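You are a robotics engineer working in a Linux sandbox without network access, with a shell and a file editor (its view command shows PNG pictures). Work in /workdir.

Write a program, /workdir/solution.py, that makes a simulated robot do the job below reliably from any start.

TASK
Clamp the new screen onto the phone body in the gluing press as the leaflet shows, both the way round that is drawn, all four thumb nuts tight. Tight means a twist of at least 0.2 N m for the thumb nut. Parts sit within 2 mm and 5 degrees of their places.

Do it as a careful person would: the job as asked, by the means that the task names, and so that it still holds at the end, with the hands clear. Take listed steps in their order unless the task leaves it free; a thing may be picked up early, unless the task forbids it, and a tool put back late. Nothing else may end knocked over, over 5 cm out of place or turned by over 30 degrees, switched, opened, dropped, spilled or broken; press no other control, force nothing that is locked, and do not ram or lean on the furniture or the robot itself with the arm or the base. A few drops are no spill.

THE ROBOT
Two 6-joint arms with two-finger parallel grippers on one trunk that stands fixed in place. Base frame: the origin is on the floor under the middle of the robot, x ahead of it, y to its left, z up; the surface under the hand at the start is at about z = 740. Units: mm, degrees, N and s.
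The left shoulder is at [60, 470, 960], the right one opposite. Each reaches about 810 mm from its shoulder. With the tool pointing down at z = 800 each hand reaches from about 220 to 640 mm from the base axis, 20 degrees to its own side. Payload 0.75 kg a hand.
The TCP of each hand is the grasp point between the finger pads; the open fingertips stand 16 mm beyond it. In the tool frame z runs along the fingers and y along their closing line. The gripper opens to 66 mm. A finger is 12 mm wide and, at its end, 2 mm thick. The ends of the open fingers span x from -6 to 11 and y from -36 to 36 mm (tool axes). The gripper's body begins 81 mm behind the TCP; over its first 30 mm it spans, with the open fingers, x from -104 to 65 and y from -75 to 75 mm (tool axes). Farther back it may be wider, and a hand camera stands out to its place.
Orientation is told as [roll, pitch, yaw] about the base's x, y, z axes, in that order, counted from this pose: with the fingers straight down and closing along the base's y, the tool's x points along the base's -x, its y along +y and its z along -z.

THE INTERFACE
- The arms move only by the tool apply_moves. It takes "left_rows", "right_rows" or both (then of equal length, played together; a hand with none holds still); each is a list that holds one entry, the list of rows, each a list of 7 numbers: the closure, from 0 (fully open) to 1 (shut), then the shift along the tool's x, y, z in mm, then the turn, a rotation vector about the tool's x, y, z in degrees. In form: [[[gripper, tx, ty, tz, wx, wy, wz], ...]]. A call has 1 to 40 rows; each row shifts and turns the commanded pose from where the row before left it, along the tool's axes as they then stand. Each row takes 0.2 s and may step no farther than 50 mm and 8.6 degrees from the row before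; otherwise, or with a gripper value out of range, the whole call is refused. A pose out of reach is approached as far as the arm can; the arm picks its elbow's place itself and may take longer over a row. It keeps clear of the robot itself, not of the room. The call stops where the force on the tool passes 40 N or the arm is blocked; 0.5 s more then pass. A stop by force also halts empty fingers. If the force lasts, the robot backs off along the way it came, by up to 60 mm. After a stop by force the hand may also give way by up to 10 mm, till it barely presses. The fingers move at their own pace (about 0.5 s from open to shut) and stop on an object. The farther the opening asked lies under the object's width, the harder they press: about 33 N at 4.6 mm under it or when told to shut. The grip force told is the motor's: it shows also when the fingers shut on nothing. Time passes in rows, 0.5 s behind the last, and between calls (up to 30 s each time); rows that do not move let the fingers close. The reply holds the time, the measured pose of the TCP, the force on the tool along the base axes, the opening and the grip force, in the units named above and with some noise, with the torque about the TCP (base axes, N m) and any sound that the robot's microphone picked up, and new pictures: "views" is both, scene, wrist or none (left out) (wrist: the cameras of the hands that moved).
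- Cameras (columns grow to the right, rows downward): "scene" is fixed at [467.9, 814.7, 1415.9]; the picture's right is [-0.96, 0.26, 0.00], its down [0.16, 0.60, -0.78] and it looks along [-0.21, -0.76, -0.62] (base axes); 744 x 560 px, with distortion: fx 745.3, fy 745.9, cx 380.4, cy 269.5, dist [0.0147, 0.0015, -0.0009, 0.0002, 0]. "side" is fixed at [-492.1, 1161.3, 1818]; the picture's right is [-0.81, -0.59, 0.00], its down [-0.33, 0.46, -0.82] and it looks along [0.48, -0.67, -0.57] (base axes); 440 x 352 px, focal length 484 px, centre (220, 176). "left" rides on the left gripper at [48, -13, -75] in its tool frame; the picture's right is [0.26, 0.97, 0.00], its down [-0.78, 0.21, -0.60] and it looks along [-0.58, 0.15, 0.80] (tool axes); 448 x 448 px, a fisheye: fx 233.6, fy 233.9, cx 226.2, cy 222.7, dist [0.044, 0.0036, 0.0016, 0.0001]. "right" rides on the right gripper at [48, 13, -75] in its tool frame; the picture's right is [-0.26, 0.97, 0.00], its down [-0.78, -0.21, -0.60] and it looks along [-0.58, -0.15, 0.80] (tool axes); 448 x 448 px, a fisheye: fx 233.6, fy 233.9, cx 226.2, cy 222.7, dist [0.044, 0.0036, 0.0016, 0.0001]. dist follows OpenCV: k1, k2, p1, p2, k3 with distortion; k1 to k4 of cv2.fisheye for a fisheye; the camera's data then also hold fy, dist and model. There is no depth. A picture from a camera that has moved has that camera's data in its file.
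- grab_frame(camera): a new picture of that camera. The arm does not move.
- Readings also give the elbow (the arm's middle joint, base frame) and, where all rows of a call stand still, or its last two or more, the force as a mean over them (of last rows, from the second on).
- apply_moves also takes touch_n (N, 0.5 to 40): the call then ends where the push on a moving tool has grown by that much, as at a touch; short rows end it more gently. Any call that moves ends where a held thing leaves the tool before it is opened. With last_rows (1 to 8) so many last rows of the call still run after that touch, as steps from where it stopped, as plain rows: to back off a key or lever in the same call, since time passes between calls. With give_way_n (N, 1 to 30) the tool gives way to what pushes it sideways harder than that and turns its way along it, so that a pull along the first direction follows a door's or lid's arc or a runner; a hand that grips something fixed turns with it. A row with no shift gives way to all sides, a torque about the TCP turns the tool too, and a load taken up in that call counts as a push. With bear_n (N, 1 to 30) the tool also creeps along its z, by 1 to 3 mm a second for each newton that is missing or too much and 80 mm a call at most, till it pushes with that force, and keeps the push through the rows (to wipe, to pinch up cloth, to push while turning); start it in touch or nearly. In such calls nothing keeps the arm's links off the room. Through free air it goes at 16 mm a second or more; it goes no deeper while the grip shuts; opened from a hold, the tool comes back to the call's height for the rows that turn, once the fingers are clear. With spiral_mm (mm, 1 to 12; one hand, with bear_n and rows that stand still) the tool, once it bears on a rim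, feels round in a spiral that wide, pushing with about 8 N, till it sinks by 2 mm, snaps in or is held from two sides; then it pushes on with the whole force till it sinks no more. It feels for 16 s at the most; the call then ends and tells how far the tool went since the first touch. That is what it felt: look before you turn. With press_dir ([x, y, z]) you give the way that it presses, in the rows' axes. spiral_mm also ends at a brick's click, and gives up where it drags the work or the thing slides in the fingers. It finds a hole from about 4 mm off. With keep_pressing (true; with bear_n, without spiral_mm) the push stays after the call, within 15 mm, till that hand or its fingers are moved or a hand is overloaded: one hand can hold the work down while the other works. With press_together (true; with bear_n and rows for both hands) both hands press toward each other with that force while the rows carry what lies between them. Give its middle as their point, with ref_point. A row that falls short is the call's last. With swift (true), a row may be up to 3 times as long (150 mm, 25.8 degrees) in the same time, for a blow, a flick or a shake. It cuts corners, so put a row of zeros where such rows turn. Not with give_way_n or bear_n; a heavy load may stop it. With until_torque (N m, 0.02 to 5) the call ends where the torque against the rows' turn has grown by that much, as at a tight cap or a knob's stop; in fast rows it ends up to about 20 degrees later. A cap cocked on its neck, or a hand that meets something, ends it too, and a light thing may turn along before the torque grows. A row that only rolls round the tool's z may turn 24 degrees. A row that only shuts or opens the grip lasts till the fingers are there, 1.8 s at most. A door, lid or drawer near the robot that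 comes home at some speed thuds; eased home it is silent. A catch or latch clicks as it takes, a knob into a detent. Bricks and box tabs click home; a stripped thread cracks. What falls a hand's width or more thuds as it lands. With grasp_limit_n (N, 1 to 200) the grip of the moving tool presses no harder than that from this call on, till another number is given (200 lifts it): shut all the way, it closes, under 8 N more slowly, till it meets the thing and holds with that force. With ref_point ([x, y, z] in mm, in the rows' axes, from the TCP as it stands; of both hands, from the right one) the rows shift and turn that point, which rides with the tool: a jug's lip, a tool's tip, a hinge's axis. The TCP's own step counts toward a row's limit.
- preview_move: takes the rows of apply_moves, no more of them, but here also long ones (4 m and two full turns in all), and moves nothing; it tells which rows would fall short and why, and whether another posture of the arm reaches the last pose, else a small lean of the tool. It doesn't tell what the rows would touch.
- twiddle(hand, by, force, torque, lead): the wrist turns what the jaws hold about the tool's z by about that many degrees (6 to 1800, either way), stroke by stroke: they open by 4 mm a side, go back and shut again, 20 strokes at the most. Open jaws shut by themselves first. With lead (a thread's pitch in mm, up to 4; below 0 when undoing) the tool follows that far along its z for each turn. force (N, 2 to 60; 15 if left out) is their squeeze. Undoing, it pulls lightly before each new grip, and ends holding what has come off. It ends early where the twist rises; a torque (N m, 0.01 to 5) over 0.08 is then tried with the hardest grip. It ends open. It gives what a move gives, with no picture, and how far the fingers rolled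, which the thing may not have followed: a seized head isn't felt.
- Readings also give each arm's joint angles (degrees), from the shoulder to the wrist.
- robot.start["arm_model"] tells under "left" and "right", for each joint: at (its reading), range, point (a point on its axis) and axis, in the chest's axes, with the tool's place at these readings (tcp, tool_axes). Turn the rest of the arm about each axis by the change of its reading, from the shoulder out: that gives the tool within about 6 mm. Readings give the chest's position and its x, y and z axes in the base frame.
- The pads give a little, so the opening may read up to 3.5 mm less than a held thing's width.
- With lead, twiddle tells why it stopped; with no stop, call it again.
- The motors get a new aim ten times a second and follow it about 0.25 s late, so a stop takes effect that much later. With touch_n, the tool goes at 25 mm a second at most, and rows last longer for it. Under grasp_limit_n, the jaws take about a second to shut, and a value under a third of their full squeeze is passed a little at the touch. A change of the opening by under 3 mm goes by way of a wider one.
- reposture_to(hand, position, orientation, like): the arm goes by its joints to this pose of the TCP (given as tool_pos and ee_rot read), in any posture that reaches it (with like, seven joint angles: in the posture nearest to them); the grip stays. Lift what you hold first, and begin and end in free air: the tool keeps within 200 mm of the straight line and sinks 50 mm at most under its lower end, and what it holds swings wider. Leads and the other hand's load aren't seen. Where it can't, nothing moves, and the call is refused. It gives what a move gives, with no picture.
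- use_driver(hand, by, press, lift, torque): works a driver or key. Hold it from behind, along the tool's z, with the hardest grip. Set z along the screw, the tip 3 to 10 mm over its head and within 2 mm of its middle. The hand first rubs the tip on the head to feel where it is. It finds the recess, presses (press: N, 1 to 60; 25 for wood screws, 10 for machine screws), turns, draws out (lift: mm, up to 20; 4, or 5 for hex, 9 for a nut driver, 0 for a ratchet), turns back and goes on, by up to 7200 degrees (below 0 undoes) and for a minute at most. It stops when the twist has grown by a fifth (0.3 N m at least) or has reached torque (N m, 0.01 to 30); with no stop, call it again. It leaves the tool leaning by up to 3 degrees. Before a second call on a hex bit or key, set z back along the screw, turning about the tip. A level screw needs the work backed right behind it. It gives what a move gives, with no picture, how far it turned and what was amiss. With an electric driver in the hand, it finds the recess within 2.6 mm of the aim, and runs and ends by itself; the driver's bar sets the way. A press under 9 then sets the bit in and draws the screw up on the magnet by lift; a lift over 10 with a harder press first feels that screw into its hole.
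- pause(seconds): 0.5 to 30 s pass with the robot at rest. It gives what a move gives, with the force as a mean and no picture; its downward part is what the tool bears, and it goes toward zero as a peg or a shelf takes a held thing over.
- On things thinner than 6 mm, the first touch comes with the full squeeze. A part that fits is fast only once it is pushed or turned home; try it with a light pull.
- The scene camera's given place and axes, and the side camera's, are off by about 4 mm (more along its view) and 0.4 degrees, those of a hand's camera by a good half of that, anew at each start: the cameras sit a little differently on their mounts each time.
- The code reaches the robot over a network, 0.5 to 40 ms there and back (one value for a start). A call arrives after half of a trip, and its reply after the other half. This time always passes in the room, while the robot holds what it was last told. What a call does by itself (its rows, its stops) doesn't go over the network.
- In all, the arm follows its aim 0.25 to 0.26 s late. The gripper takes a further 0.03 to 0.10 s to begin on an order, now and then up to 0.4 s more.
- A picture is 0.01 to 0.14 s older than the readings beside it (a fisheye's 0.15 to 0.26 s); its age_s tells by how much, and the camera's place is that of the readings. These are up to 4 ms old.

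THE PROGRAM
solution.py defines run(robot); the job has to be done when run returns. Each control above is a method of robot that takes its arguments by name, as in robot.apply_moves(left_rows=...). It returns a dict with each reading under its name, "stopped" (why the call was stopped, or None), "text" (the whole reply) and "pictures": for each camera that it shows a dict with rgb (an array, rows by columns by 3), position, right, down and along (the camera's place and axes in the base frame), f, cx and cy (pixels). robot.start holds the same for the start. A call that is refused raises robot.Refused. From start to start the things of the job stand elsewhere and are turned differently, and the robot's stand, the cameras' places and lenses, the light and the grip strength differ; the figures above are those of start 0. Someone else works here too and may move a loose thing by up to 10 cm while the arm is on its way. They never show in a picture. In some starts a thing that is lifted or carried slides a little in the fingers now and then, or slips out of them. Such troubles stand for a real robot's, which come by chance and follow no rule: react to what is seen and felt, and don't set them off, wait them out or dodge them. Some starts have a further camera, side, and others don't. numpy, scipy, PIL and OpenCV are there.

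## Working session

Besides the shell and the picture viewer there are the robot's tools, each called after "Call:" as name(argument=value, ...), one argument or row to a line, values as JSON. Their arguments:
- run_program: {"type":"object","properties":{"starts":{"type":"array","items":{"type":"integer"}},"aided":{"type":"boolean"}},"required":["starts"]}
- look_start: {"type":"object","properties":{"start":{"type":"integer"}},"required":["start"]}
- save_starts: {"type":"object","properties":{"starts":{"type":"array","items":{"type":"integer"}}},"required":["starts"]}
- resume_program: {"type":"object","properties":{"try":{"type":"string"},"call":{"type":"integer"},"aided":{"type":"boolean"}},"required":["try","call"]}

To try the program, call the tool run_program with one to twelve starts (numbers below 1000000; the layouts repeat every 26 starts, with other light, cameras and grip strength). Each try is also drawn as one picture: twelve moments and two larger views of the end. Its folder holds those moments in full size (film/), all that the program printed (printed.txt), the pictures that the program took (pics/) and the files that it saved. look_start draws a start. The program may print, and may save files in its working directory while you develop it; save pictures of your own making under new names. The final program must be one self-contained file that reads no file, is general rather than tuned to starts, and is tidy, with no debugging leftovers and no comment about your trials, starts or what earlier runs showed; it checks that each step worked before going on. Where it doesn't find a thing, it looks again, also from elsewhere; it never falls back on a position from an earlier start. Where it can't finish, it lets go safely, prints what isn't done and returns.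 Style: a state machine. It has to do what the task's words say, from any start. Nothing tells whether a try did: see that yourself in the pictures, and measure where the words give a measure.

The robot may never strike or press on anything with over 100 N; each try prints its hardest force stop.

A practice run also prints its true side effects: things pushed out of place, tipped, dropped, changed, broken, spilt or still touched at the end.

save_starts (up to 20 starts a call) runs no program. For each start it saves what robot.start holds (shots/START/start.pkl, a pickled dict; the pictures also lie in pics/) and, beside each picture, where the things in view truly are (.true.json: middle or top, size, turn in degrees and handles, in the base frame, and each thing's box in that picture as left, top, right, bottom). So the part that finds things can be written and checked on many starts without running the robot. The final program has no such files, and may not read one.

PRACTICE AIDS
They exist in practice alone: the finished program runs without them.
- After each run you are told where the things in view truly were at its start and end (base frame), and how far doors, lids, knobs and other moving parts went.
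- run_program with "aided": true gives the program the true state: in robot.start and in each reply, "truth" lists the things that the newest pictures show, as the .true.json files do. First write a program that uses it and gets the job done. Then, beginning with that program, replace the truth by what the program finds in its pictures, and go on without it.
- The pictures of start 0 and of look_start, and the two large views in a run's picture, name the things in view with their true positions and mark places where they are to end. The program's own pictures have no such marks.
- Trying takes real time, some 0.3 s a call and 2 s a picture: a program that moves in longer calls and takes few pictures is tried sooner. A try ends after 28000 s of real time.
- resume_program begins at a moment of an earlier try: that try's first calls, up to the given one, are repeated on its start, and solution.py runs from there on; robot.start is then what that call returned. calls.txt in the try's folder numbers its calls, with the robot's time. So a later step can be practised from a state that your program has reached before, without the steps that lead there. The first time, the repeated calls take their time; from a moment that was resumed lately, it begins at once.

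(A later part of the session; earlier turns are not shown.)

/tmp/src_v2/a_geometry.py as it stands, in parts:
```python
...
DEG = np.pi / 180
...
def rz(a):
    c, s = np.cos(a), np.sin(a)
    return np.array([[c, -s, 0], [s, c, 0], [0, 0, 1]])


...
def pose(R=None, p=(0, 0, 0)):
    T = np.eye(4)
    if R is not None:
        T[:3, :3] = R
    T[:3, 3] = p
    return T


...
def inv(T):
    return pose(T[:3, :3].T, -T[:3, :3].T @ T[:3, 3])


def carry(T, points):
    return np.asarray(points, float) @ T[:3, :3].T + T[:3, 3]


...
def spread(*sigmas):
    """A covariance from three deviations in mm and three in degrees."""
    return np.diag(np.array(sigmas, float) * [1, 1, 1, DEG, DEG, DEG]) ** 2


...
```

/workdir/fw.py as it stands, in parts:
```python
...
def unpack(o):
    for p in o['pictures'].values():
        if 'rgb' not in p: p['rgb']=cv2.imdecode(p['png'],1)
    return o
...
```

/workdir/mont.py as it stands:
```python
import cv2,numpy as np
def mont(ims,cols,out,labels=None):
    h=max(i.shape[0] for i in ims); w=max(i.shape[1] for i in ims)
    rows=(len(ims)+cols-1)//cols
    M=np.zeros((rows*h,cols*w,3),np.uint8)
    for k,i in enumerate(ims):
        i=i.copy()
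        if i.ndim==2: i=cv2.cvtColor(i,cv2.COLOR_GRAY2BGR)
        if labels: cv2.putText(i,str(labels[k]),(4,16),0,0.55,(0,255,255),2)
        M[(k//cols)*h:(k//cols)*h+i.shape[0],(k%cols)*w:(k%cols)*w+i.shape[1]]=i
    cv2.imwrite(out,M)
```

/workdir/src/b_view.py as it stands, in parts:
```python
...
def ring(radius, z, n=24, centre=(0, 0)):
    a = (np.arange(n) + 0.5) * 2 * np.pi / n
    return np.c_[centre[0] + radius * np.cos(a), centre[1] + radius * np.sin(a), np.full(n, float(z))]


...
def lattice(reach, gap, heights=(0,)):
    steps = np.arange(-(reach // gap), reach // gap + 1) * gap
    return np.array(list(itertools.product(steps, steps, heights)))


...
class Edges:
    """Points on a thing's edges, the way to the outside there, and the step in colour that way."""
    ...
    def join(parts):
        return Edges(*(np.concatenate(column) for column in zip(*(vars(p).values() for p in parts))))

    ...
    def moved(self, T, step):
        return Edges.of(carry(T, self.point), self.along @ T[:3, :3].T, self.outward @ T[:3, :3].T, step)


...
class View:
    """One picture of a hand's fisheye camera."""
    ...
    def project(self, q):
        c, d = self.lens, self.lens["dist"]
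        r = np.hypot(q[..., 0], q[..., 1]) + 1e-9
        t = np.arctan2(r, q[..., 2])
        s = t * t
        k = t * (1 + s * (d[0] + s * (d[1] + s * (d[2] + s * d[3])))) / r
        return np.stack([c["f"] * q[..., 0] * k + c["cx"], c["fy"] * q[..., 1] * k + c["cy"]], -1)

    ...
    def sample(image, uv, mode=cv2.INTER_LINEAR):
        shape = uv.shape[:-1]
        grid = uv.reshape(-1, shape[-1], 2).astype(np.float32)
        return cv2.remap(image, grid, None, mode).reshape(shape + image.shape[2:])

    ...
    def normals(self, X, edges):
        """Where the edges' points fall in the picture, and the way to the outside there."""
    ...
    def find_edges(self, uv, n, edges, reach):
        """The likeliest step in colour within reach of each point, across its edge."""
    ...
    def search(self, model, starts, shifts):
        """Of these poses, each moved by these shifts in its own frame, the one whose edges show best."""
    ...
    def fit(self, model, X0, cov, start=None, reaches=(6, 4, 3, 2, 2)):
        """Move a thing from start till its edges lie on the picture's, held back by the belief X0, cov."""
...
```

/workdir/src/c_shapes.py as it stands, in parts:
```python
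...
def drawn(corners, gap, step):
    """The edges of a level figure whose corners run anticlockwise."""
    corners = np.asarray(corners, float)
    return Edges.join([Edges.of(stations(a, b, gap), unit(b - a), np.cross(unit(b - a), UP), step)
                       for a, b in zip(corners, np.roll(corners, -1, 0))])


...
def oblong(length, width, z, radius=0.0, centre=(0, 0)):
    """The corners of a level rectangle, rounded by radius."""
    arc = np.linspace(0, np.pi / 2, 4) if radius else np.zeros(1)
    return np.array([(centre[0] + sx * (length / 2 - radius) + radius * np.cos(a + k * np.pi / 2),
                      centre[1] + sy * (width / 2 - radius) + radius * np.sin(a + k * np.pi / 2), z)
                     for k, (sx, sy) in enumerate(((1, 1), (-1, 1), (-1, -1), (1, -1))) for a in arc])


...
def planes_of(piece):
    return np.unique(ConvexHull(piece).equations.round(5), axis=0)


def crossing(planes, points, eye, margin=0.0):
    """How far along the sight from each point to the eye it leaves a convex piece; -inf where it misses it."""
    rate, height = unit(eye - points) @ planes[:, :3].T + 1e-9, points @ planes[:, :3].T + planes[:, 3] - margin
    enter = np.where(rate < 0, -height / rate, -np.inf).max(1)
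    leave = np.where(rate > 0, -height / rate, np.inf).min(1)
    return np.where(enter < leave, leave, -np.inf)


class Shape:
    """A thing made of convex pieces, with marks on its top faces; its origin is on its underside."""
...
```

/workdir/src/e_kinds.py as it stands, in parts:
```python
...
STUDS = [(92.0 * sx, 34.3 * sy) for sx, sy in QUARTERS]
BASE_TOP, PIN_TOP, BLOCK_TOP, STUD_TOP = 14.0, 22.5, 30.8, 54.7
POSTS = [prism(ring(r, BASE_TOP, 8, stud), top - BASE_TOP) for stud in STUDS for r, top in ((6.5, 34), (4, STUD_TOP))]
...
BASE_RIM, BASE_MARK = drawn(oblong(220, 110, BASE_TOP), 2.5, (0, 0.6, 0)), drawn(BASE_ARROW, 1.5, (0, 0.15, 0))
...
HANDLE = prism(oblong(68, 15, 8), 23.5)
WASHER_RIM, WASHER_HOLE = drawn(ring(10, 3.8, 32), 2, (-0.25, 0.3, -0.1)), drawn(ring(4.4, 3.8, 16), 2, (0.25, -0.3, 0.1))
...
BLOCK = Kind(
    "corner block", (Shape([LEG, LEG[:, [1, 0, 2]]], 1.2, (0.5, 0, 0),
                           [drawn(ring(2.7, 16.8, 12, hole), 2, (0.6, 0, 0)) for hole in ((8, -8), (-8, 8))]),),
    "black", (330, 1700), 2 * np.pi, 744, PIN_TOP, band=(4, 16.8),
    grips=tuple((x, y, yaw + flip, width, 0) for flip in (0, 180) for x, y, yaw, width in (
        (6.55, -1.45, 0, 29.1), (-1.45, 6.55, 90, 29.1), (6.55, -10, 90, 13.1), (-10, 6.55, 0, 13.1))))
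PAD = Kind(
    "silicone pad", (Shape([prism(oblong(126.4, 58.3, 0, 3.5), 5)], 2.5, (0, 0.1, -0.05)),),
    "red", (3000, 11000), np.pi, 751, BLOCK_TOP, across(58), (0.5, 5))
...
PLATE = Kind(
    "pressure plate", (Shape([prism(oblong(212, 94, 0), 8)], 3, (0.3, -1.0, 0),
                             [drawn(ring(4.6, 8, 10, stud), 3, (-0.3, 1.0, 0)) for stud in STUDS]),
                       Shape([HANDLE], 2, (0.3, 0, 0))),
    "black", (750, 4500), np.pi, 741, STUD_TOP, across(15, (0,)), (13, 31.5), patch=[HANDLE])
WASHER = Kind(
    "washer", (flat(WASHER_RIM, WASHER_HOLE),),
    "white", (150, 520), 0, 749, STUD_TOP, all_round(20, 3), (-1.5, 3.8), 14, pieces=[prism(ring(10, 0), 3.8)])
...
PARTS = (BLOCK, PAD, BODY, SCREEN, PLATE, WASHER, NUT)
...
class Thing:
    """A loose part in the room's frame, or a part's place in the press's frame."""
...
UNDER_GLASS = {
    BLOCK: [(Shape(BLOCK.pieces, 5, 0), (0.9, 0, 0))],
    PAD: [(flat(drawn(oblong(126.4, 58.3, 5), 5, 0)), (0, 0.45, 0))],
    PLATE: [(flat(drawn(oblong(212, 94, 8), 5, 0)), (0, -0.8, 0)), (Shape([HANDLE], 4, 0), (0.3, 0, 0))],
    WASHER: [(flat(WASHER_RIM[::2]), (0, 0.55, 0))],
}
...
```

View /workdir/v/s.png

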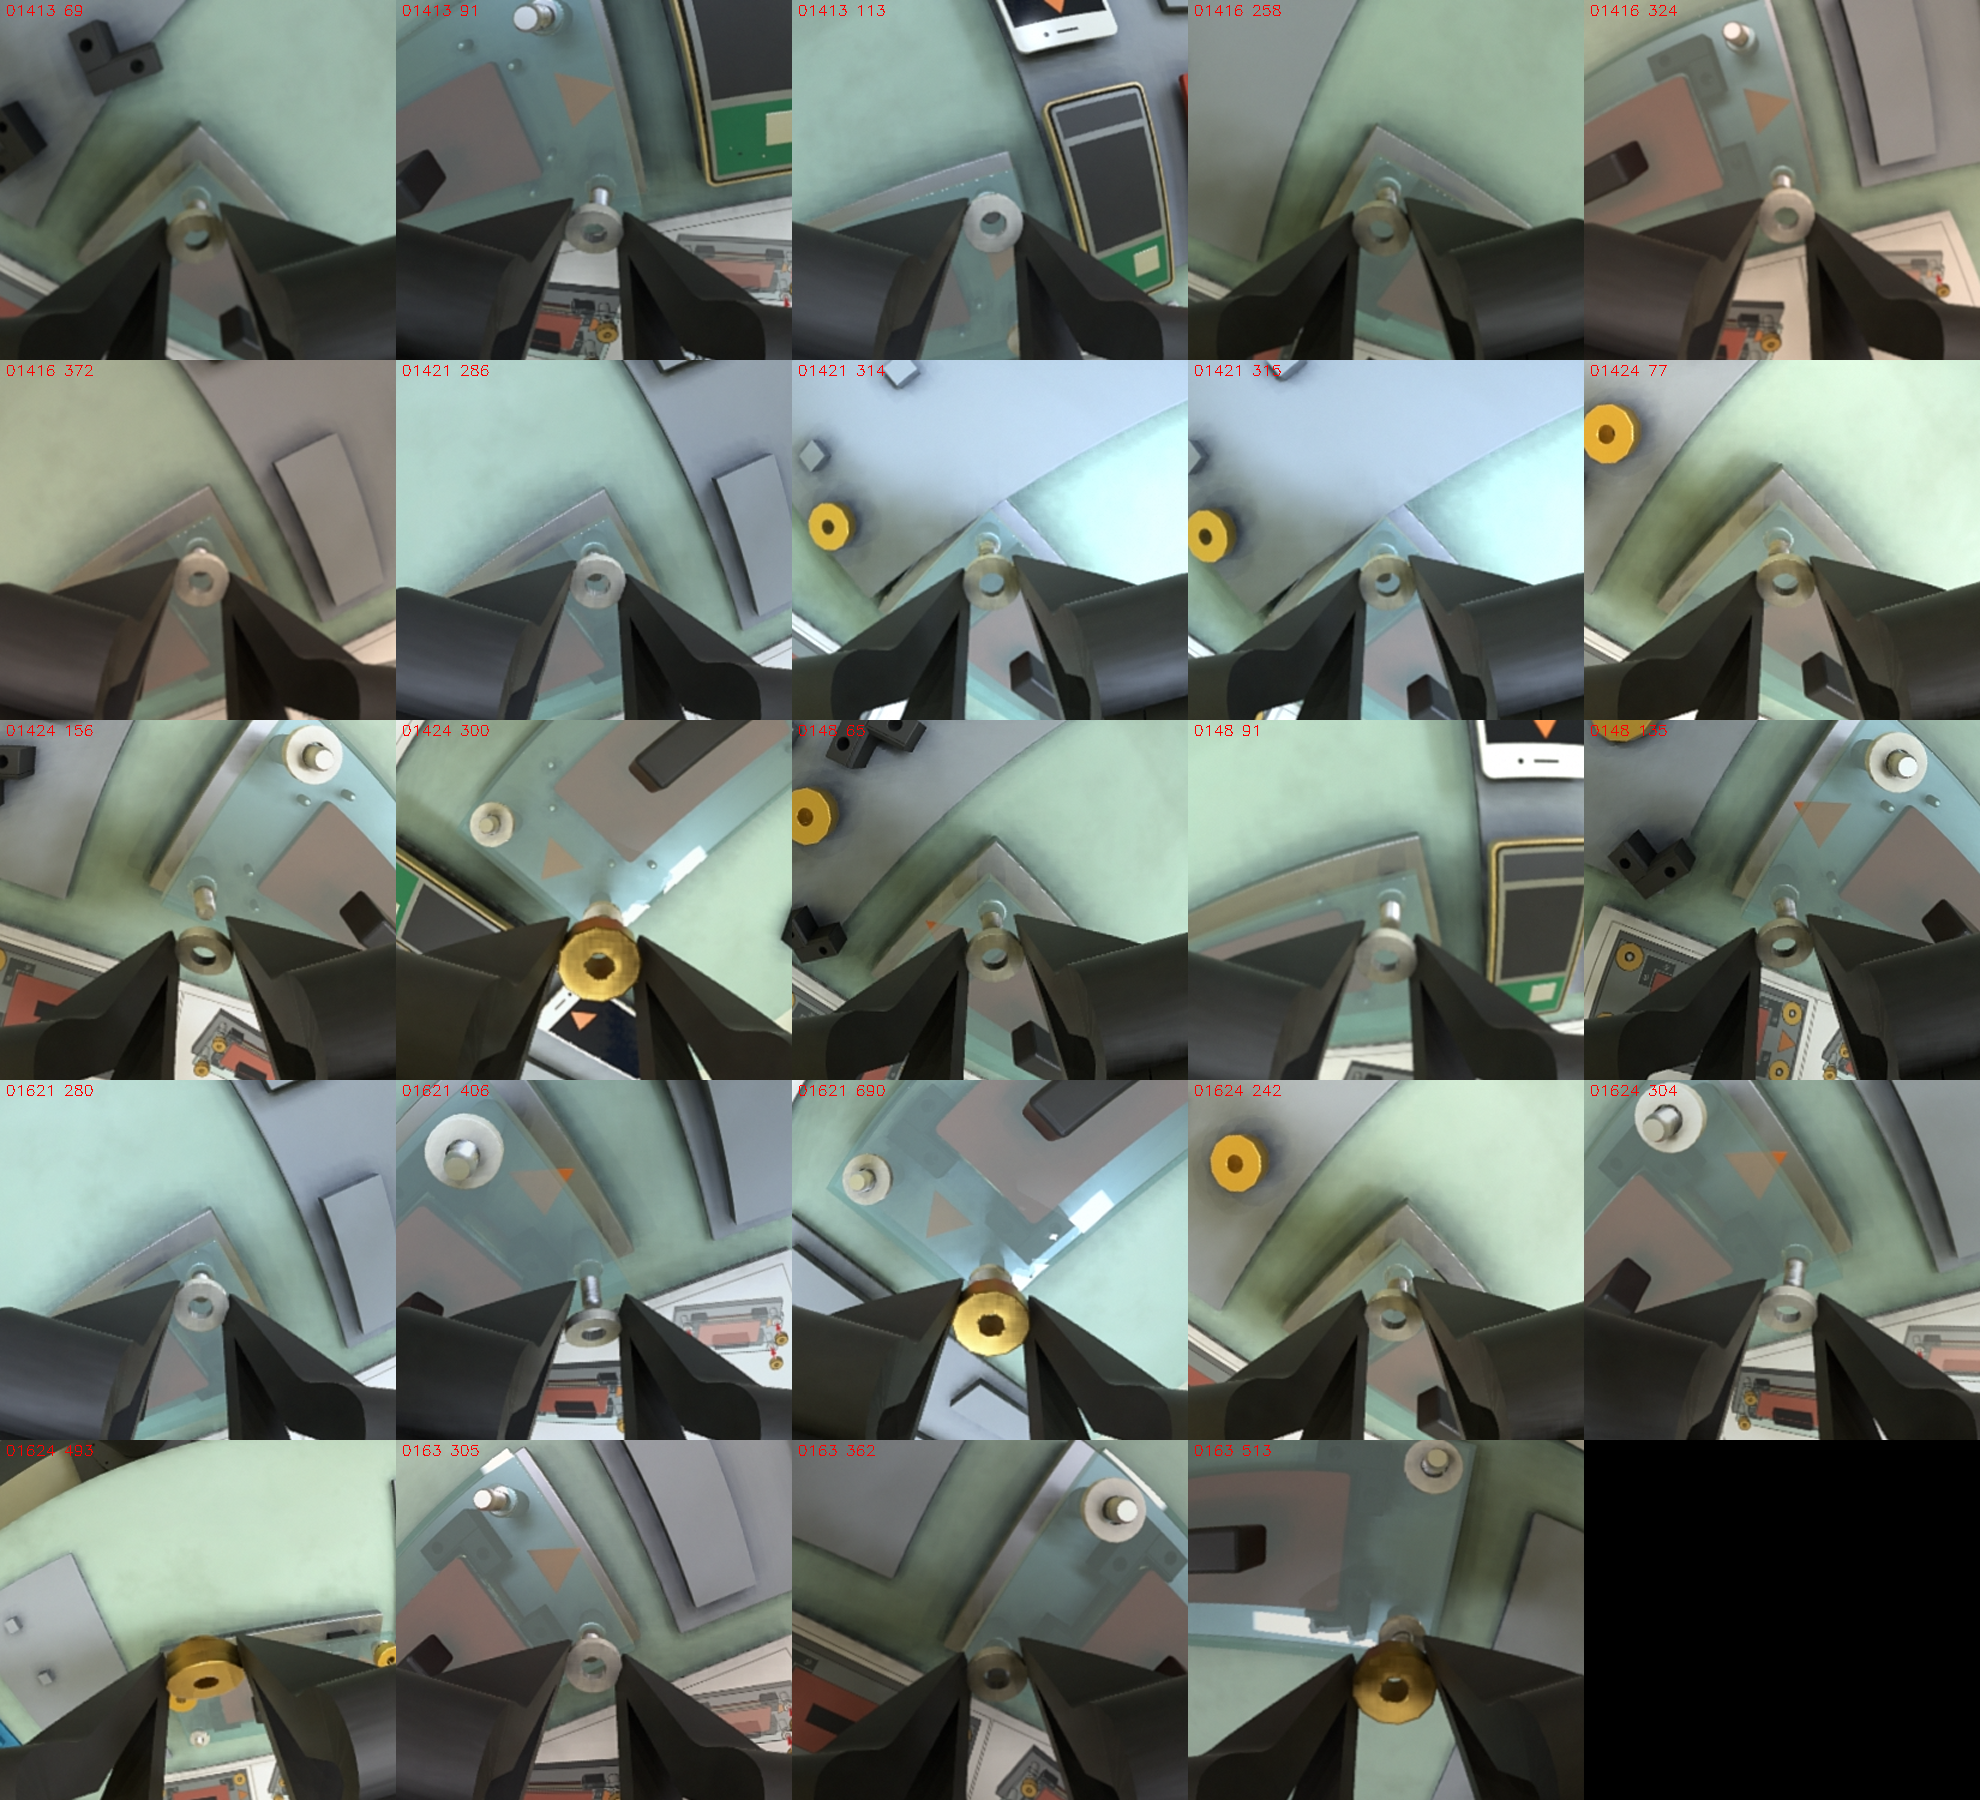

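```bash
cd /workdir && cat > t59.py <<'E'
exec(open('fw.py').read())
D=pickle.load(open('glass.pkl','rb'))
KN={k.name:k for k in PARTS}
STUD_TIP=[drawn(ring(3.7,STUD_TOP,12,s),2,0) for s in STUDS]
def classes(placed,eye):
    glass=pose(p=(0,0,35))
    solids = [(None, planes_of(post)) for post in POSTS]
    solids += [(t, planes_of(carry(t.pose, piece))) for t in placed for piece in (t.kind.patch if t.kind is PLATE else t.kind.pieces)]
    pane=planes_of(carry(glass, PLATE.pieces[0]))
    bare, dimmed = (crossing(pane, BASE_RIM.point, eye, margin) for margin in (1.5, -1.5))
    I=np.eye(4)
    P=[('bare',None,BASE_RIM[bare<0]),('dim',None,BASE_RIM[dimmed>0].moved(I,(0,1.2,0))),('arrow',None,BASE_MARK.moved(I,(0,.35,0)))]
    top=drawn(oblong(212,94,43),5,(0,-.8,0));hit=top.point+(top.point-eye)*(29/(eye[2]-43))
    over=(np.abs(hit[:,0])<108)&(np.abs(hit[:,1])<53);off=(np.abs(hit[:,0])>112)|(np.abs(hit[:,1])>57)
    near=((eye-top.point)*top.outward).sum(1)>0
    P+=[('top/base',None,top[over&~near]),('top/table',None,top[off&~near]),('top near',None,top[near]),('bottom near',None,top[near].moved(pose(p=(0,0,-8)),(0,-.8,0)))]
    for t in placed:
        e=carry(inv(t.pose),eye)
        if t.kind is BLOCK: P.append(('block',t,UNDER_GLASS[BLOCK][0][0](e).moved(t.pose,(.9,0,0))))
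        if t.kind is PAD: P.append(('pad',t,UNDER_GLASS[PAD][0][0](e).moved(t.pose,(0,.45,0))))
        if t.kind is PLATE: P.append(('handle',t,Shape([HANDLE],4,0)(e).moved(t.pose,(.3,0,0))))
        if t.kind is WASHER:
            P.append(('washer',t,WASHER_RIM.moved(t.pose,(0,.55,0))))
    P+=[('tip',None,Edges.join(STUD_TIP).moved(I,(-.2,0,0)))]
    return [(c,part[np.all([crossing(planes, part.point, eye, 1.0) < 3.5 for t, planes in solids if t is None or t is not owner], 0)]) for c,owner,part in P if len(part.point)]
def load(d):
    v=View(d['side'],unpack(d['reply']));v.free=d['free']
    placed=[Thing(KN[n],T if n!='pressure plate' else pose(p=(0,0,35))) for n,T in d['placed']]
    return v,placed
if __name__=='__main__':
  out=[]
  for d in D:
    if any(n=='thumb nut' for n,_ in d['placed']) and d['run']=='016_start24' and d['n']>420: continue
    v,placed=load(d)
    model=lambda eye:Edges.join([p for c,p in classes(placed,eye) if c in('bare','arrow','top/base','pad','handle','washer')])
    X0=d['X0'];S=d['S']+spread(3,3,1,.5,.5,1.5)
    E=model(inv(X0)[:3,3]);m=lambda eye:E
    best=None
    for a in (-1.5,0,1.5):
        X=v.search(m,[X0@pose(rz(a*DEG))],lattice(6,1.5,(-1.5,0,1.5)))
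        f=v.fit(m,X0,S,X,(4,3,2,2))
        if best is None or f.count>best.count: best=f
    f=v.fit(model,X0,S,best.X,(2,2))
    d['G']=f.X;d['gshare']=f.share;d['gcount']=f.count
    out.append(d)
    for p in d['reply']['pictures'].values(): p.pop('rgb')
  pickle.dump(out,open('glass2.pkl','wb'))
  for run in sorted({d['run'] for d in out}): print(run,np.array([d['gshare'] for d in out if d['run']==run]).round(1))
E
time python t59.py
```

```text
014_start13 [0.7 0.8 0.9 0.9 1.  0.8 0.9 0.8 0.8 0.9 0.8 0.9 1.  0.9 0.9 1.  0.9 0.9 0.8 0.9 0.9 1.  0.9 0.9 0.8 0.9 0.8 0.9 0.8 0.9 0.8 0.8 0.9 1.  0.8]
014_start16 [0.9 0.9 0.8 0.7 0.9 0.8 0.  0.9 0.8 0.4 0.5]
014_start21 [0.8 0.9 0.9 0.6 0.5 0.5 0.  0.3 0.5 0.  0.2 0.  0.  0.  0.2 0.  0.  0.5 0.6 0.  0.6]
014_start24 [1.  1.  1.  0.9 1.  0.8 0.7 1.  0.9 0.8 0.7 0.7 0.9 1.  0.8 0.8 1.  0.8 1.  0.9 0.7 0.8 0.8 0.8 0.8 0.9 0.8 0.8 0.5 0.6]
014_start3 [0.8 0.8 0.8 0.  0.9 0.9 0.7 0.7 0.8 0.9 1.  0.  0.  0.  0.  0.  0.4 0.  0.  0.  0.  0.9 0.  0.  0.8 0.8 0.8 0.  0.  0.  0.9 0.8 0.9 0.  0.  0.  0.7 0.9 0.8 0.  0.  0.  0.  0.
 0. ]
014_start8 [0.9 0.9 1.  0.9 0.8 0.8 0.9 0.8 0.7 0.8 0.8 0.8 0.8 0.9 1.  0.8 0.8 1.  0.9 0.7 0.8 0.8 0.9 0.9 0.8 1.  0.9 0.7 0.6 0.8 0.6 0.7 0.8 0.8 0.9 0.8 0.8 0.  0.8]
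016_start21 [0.9 0.9 0.7 0.6 0.8 0.8 0.8 0.7 0.6 0.8 0.8 0.8 0.8 0.8 0.8 0.8 0.8 0.8 0.8 0.9 0.8 0.8 0.9 0.8 0.8 0.9 0.8 0.8 0.8 0.7 0.7 0.8 0.8 0.8 0.8 0.6 0.7 0.6 0.7 0.6 0.8 0.6 0.6 0.6
 0.6 0.6 0.7 0.7 0.6 0.6 0.8 0.7 0.8 0.8 0.7 0.8]
016_start24 [0.8 0.7 0.9 0.9 0.7 0.7 0.6 0.7 0.8 0.7 0.7 0.7 0.7 0.7 0.8 0.7 0.7 0.6 0.7 0.7]
016_start3 [0.  0.9 0.8 0.8 0.8 0.8 0.7 0.8 0.8 1.  0.7 0.9 0.6 0.8 0.8 0.8 0.8 0.8 0.7 0.8 0.9 0.8 0.8 0.8 0.7 0.7 0.8 0.8 0.7 1.  0.7 0.9 0.8 0.5 0.6 0.8 0.7 0.6 0.7 0.7 0.7 0.7 0.7]
real	1m40.783s
user	1m34.944s
sys	0m1.336s
```

```bash
cd /workdir && cat > t60.py <<'E'
src=open('t59.py').read();exec(src[:src.index("if __name__")])
D=pickle.load(open('glass2.pkl','rb'))
from collections import defaultdict
R=defaultdict(list)
for d in D:
    if d['gshare']<.58 or d['gcount']<60: continue
    v,placed=load(d);X=d['G']
    for c,E in classes(placed,inv(X)[:3,3]):
        if not len(E.point): continue
        E=E[v.sample(v.free,v.project(carry(X,E.point)),cv2.INTER_NEAREST)>0]
        if len(E.point)<3: continue
        uv,n=v.normals(X,E)
        tg,found=v.find_edges(uv,n,E,3)
        miss=((tg-uv)*n).sum(1)
        scale=np.linalg.norm(carry(X,E.point),axis=1)/234
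        s=v.sample(v.colour,uv+1.5*n)-v.sample(v.colour,uv-1.5*n)
        R[c].append(np.c_[found,miss,miss*scale,s])
for c,r in R.items():
    r=np.vstack(r);f=r[:,0]>0;g=f&(np.abs(r[:,1])<1.5)
    print('%-12s n %5d found %.2f agree %.2f wrong %.2f bias px %.2f mm %.2f'%(c,len(r),f.mean(),(f&(np.abs(r[:,1])<.8)).mean(),(f&(np.abs(r[:,1])>1.2)).mean(),np.median(r[g,1]),np.median(r[g,2])),'L',np.percentile(r[:,3],(10,50,90)).round(),'a',np.percentile(r[:,4],(10,50,90)).round(),'b',np.percentile(r[:,5],(10,50,90)).round())
E
time python t60.py
```

```text
bare         n 15677 found 0.97 agree 0.93 wrong 0.02 bias px 0.02 mm 0.02 L [-21. -11.   4.] a [ 6. 10. 12.] b [-7. -1.  7.]
dim          n  9163 found 0.87 agree 0.63 wrong 0.10 bias px -0.10 mm -0.11 L [-10.   1.   8.] a [1. 4. 6.] b [-2. -0.  4.]
top/table    n  5318 found 0.86 agree 0.48 wrong 0.23 bias px -0.13 mm -0.14 L [-6.  4. 14.] a [-11.  -6.  -1.] b [-2.  1.  4.]
top near     n  5450 found 0.64 agree 0.18 wrong 0.37 bias px 0.41 mm 0.33 L [-6. -2.  2.] a [-9. -4.  3.] b [-0.  3.  5.]
bottom near  n  5687 found 0.94 agree 0.44 wrong 0.31 bias px -0.29 mm -0.28 L [-11.  -2.   3.] a [-11.  -8.  -3.] b [-3.  1.  6.]
block        n  7640 found 0.71 agree 0.43 wrong 0.16 bias px 0.23 mm 0.22 L [ 0.  4. 17.] a [-5.  0.  3.] b [-3.  0.  3.]
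pad          n  8728 found 0.92 agree 0.80 wrong 0.07 bias px -0.00 mm -0.00 L [-5. -1.  7.] a [ 7. 15. 18.] b [-4. -1.  1.]
tip          n  4262 found 0.43 agree 0.14 wrong 0.22 bias px -0.43 mm -0.31 L [-18.  -1.  17.] a [-1.  2. 12.] b [-12.  -5.   2.]
handle       n  5484 found 0.97 agree 0.67 wrong 0.15 bias px -0.13 mm -0.10 L [12. 22. 31.] a [-2.  6. 14.] b [-7. -2.  2.]
washer       n  6792 found 0.85 agree 0.47 wrong 0.28 bias px 0.27 mm 0.21 L [-33. -20.  -3.] a [ 1.  9. 15.] b [-6. -1.  4.]
arrow        n  5930 found 0.94 agree 0.90 wrong 0.00 bias px -0.06 mm -0.05 L [-1.  1.  5.] a [ 8. 17. 21.] b [-11.  -6.  -2.]
top/base     n   358 found 0.96 agree 0.83 wrong 0.03 bias px 0.05 mm 0.03 L [-3.  1.  8.] a [-12. -11.  -5.] b [-1.  2.  8.]
real	0m26.219s
user	0m25.156s
sys	0m0.857s
```

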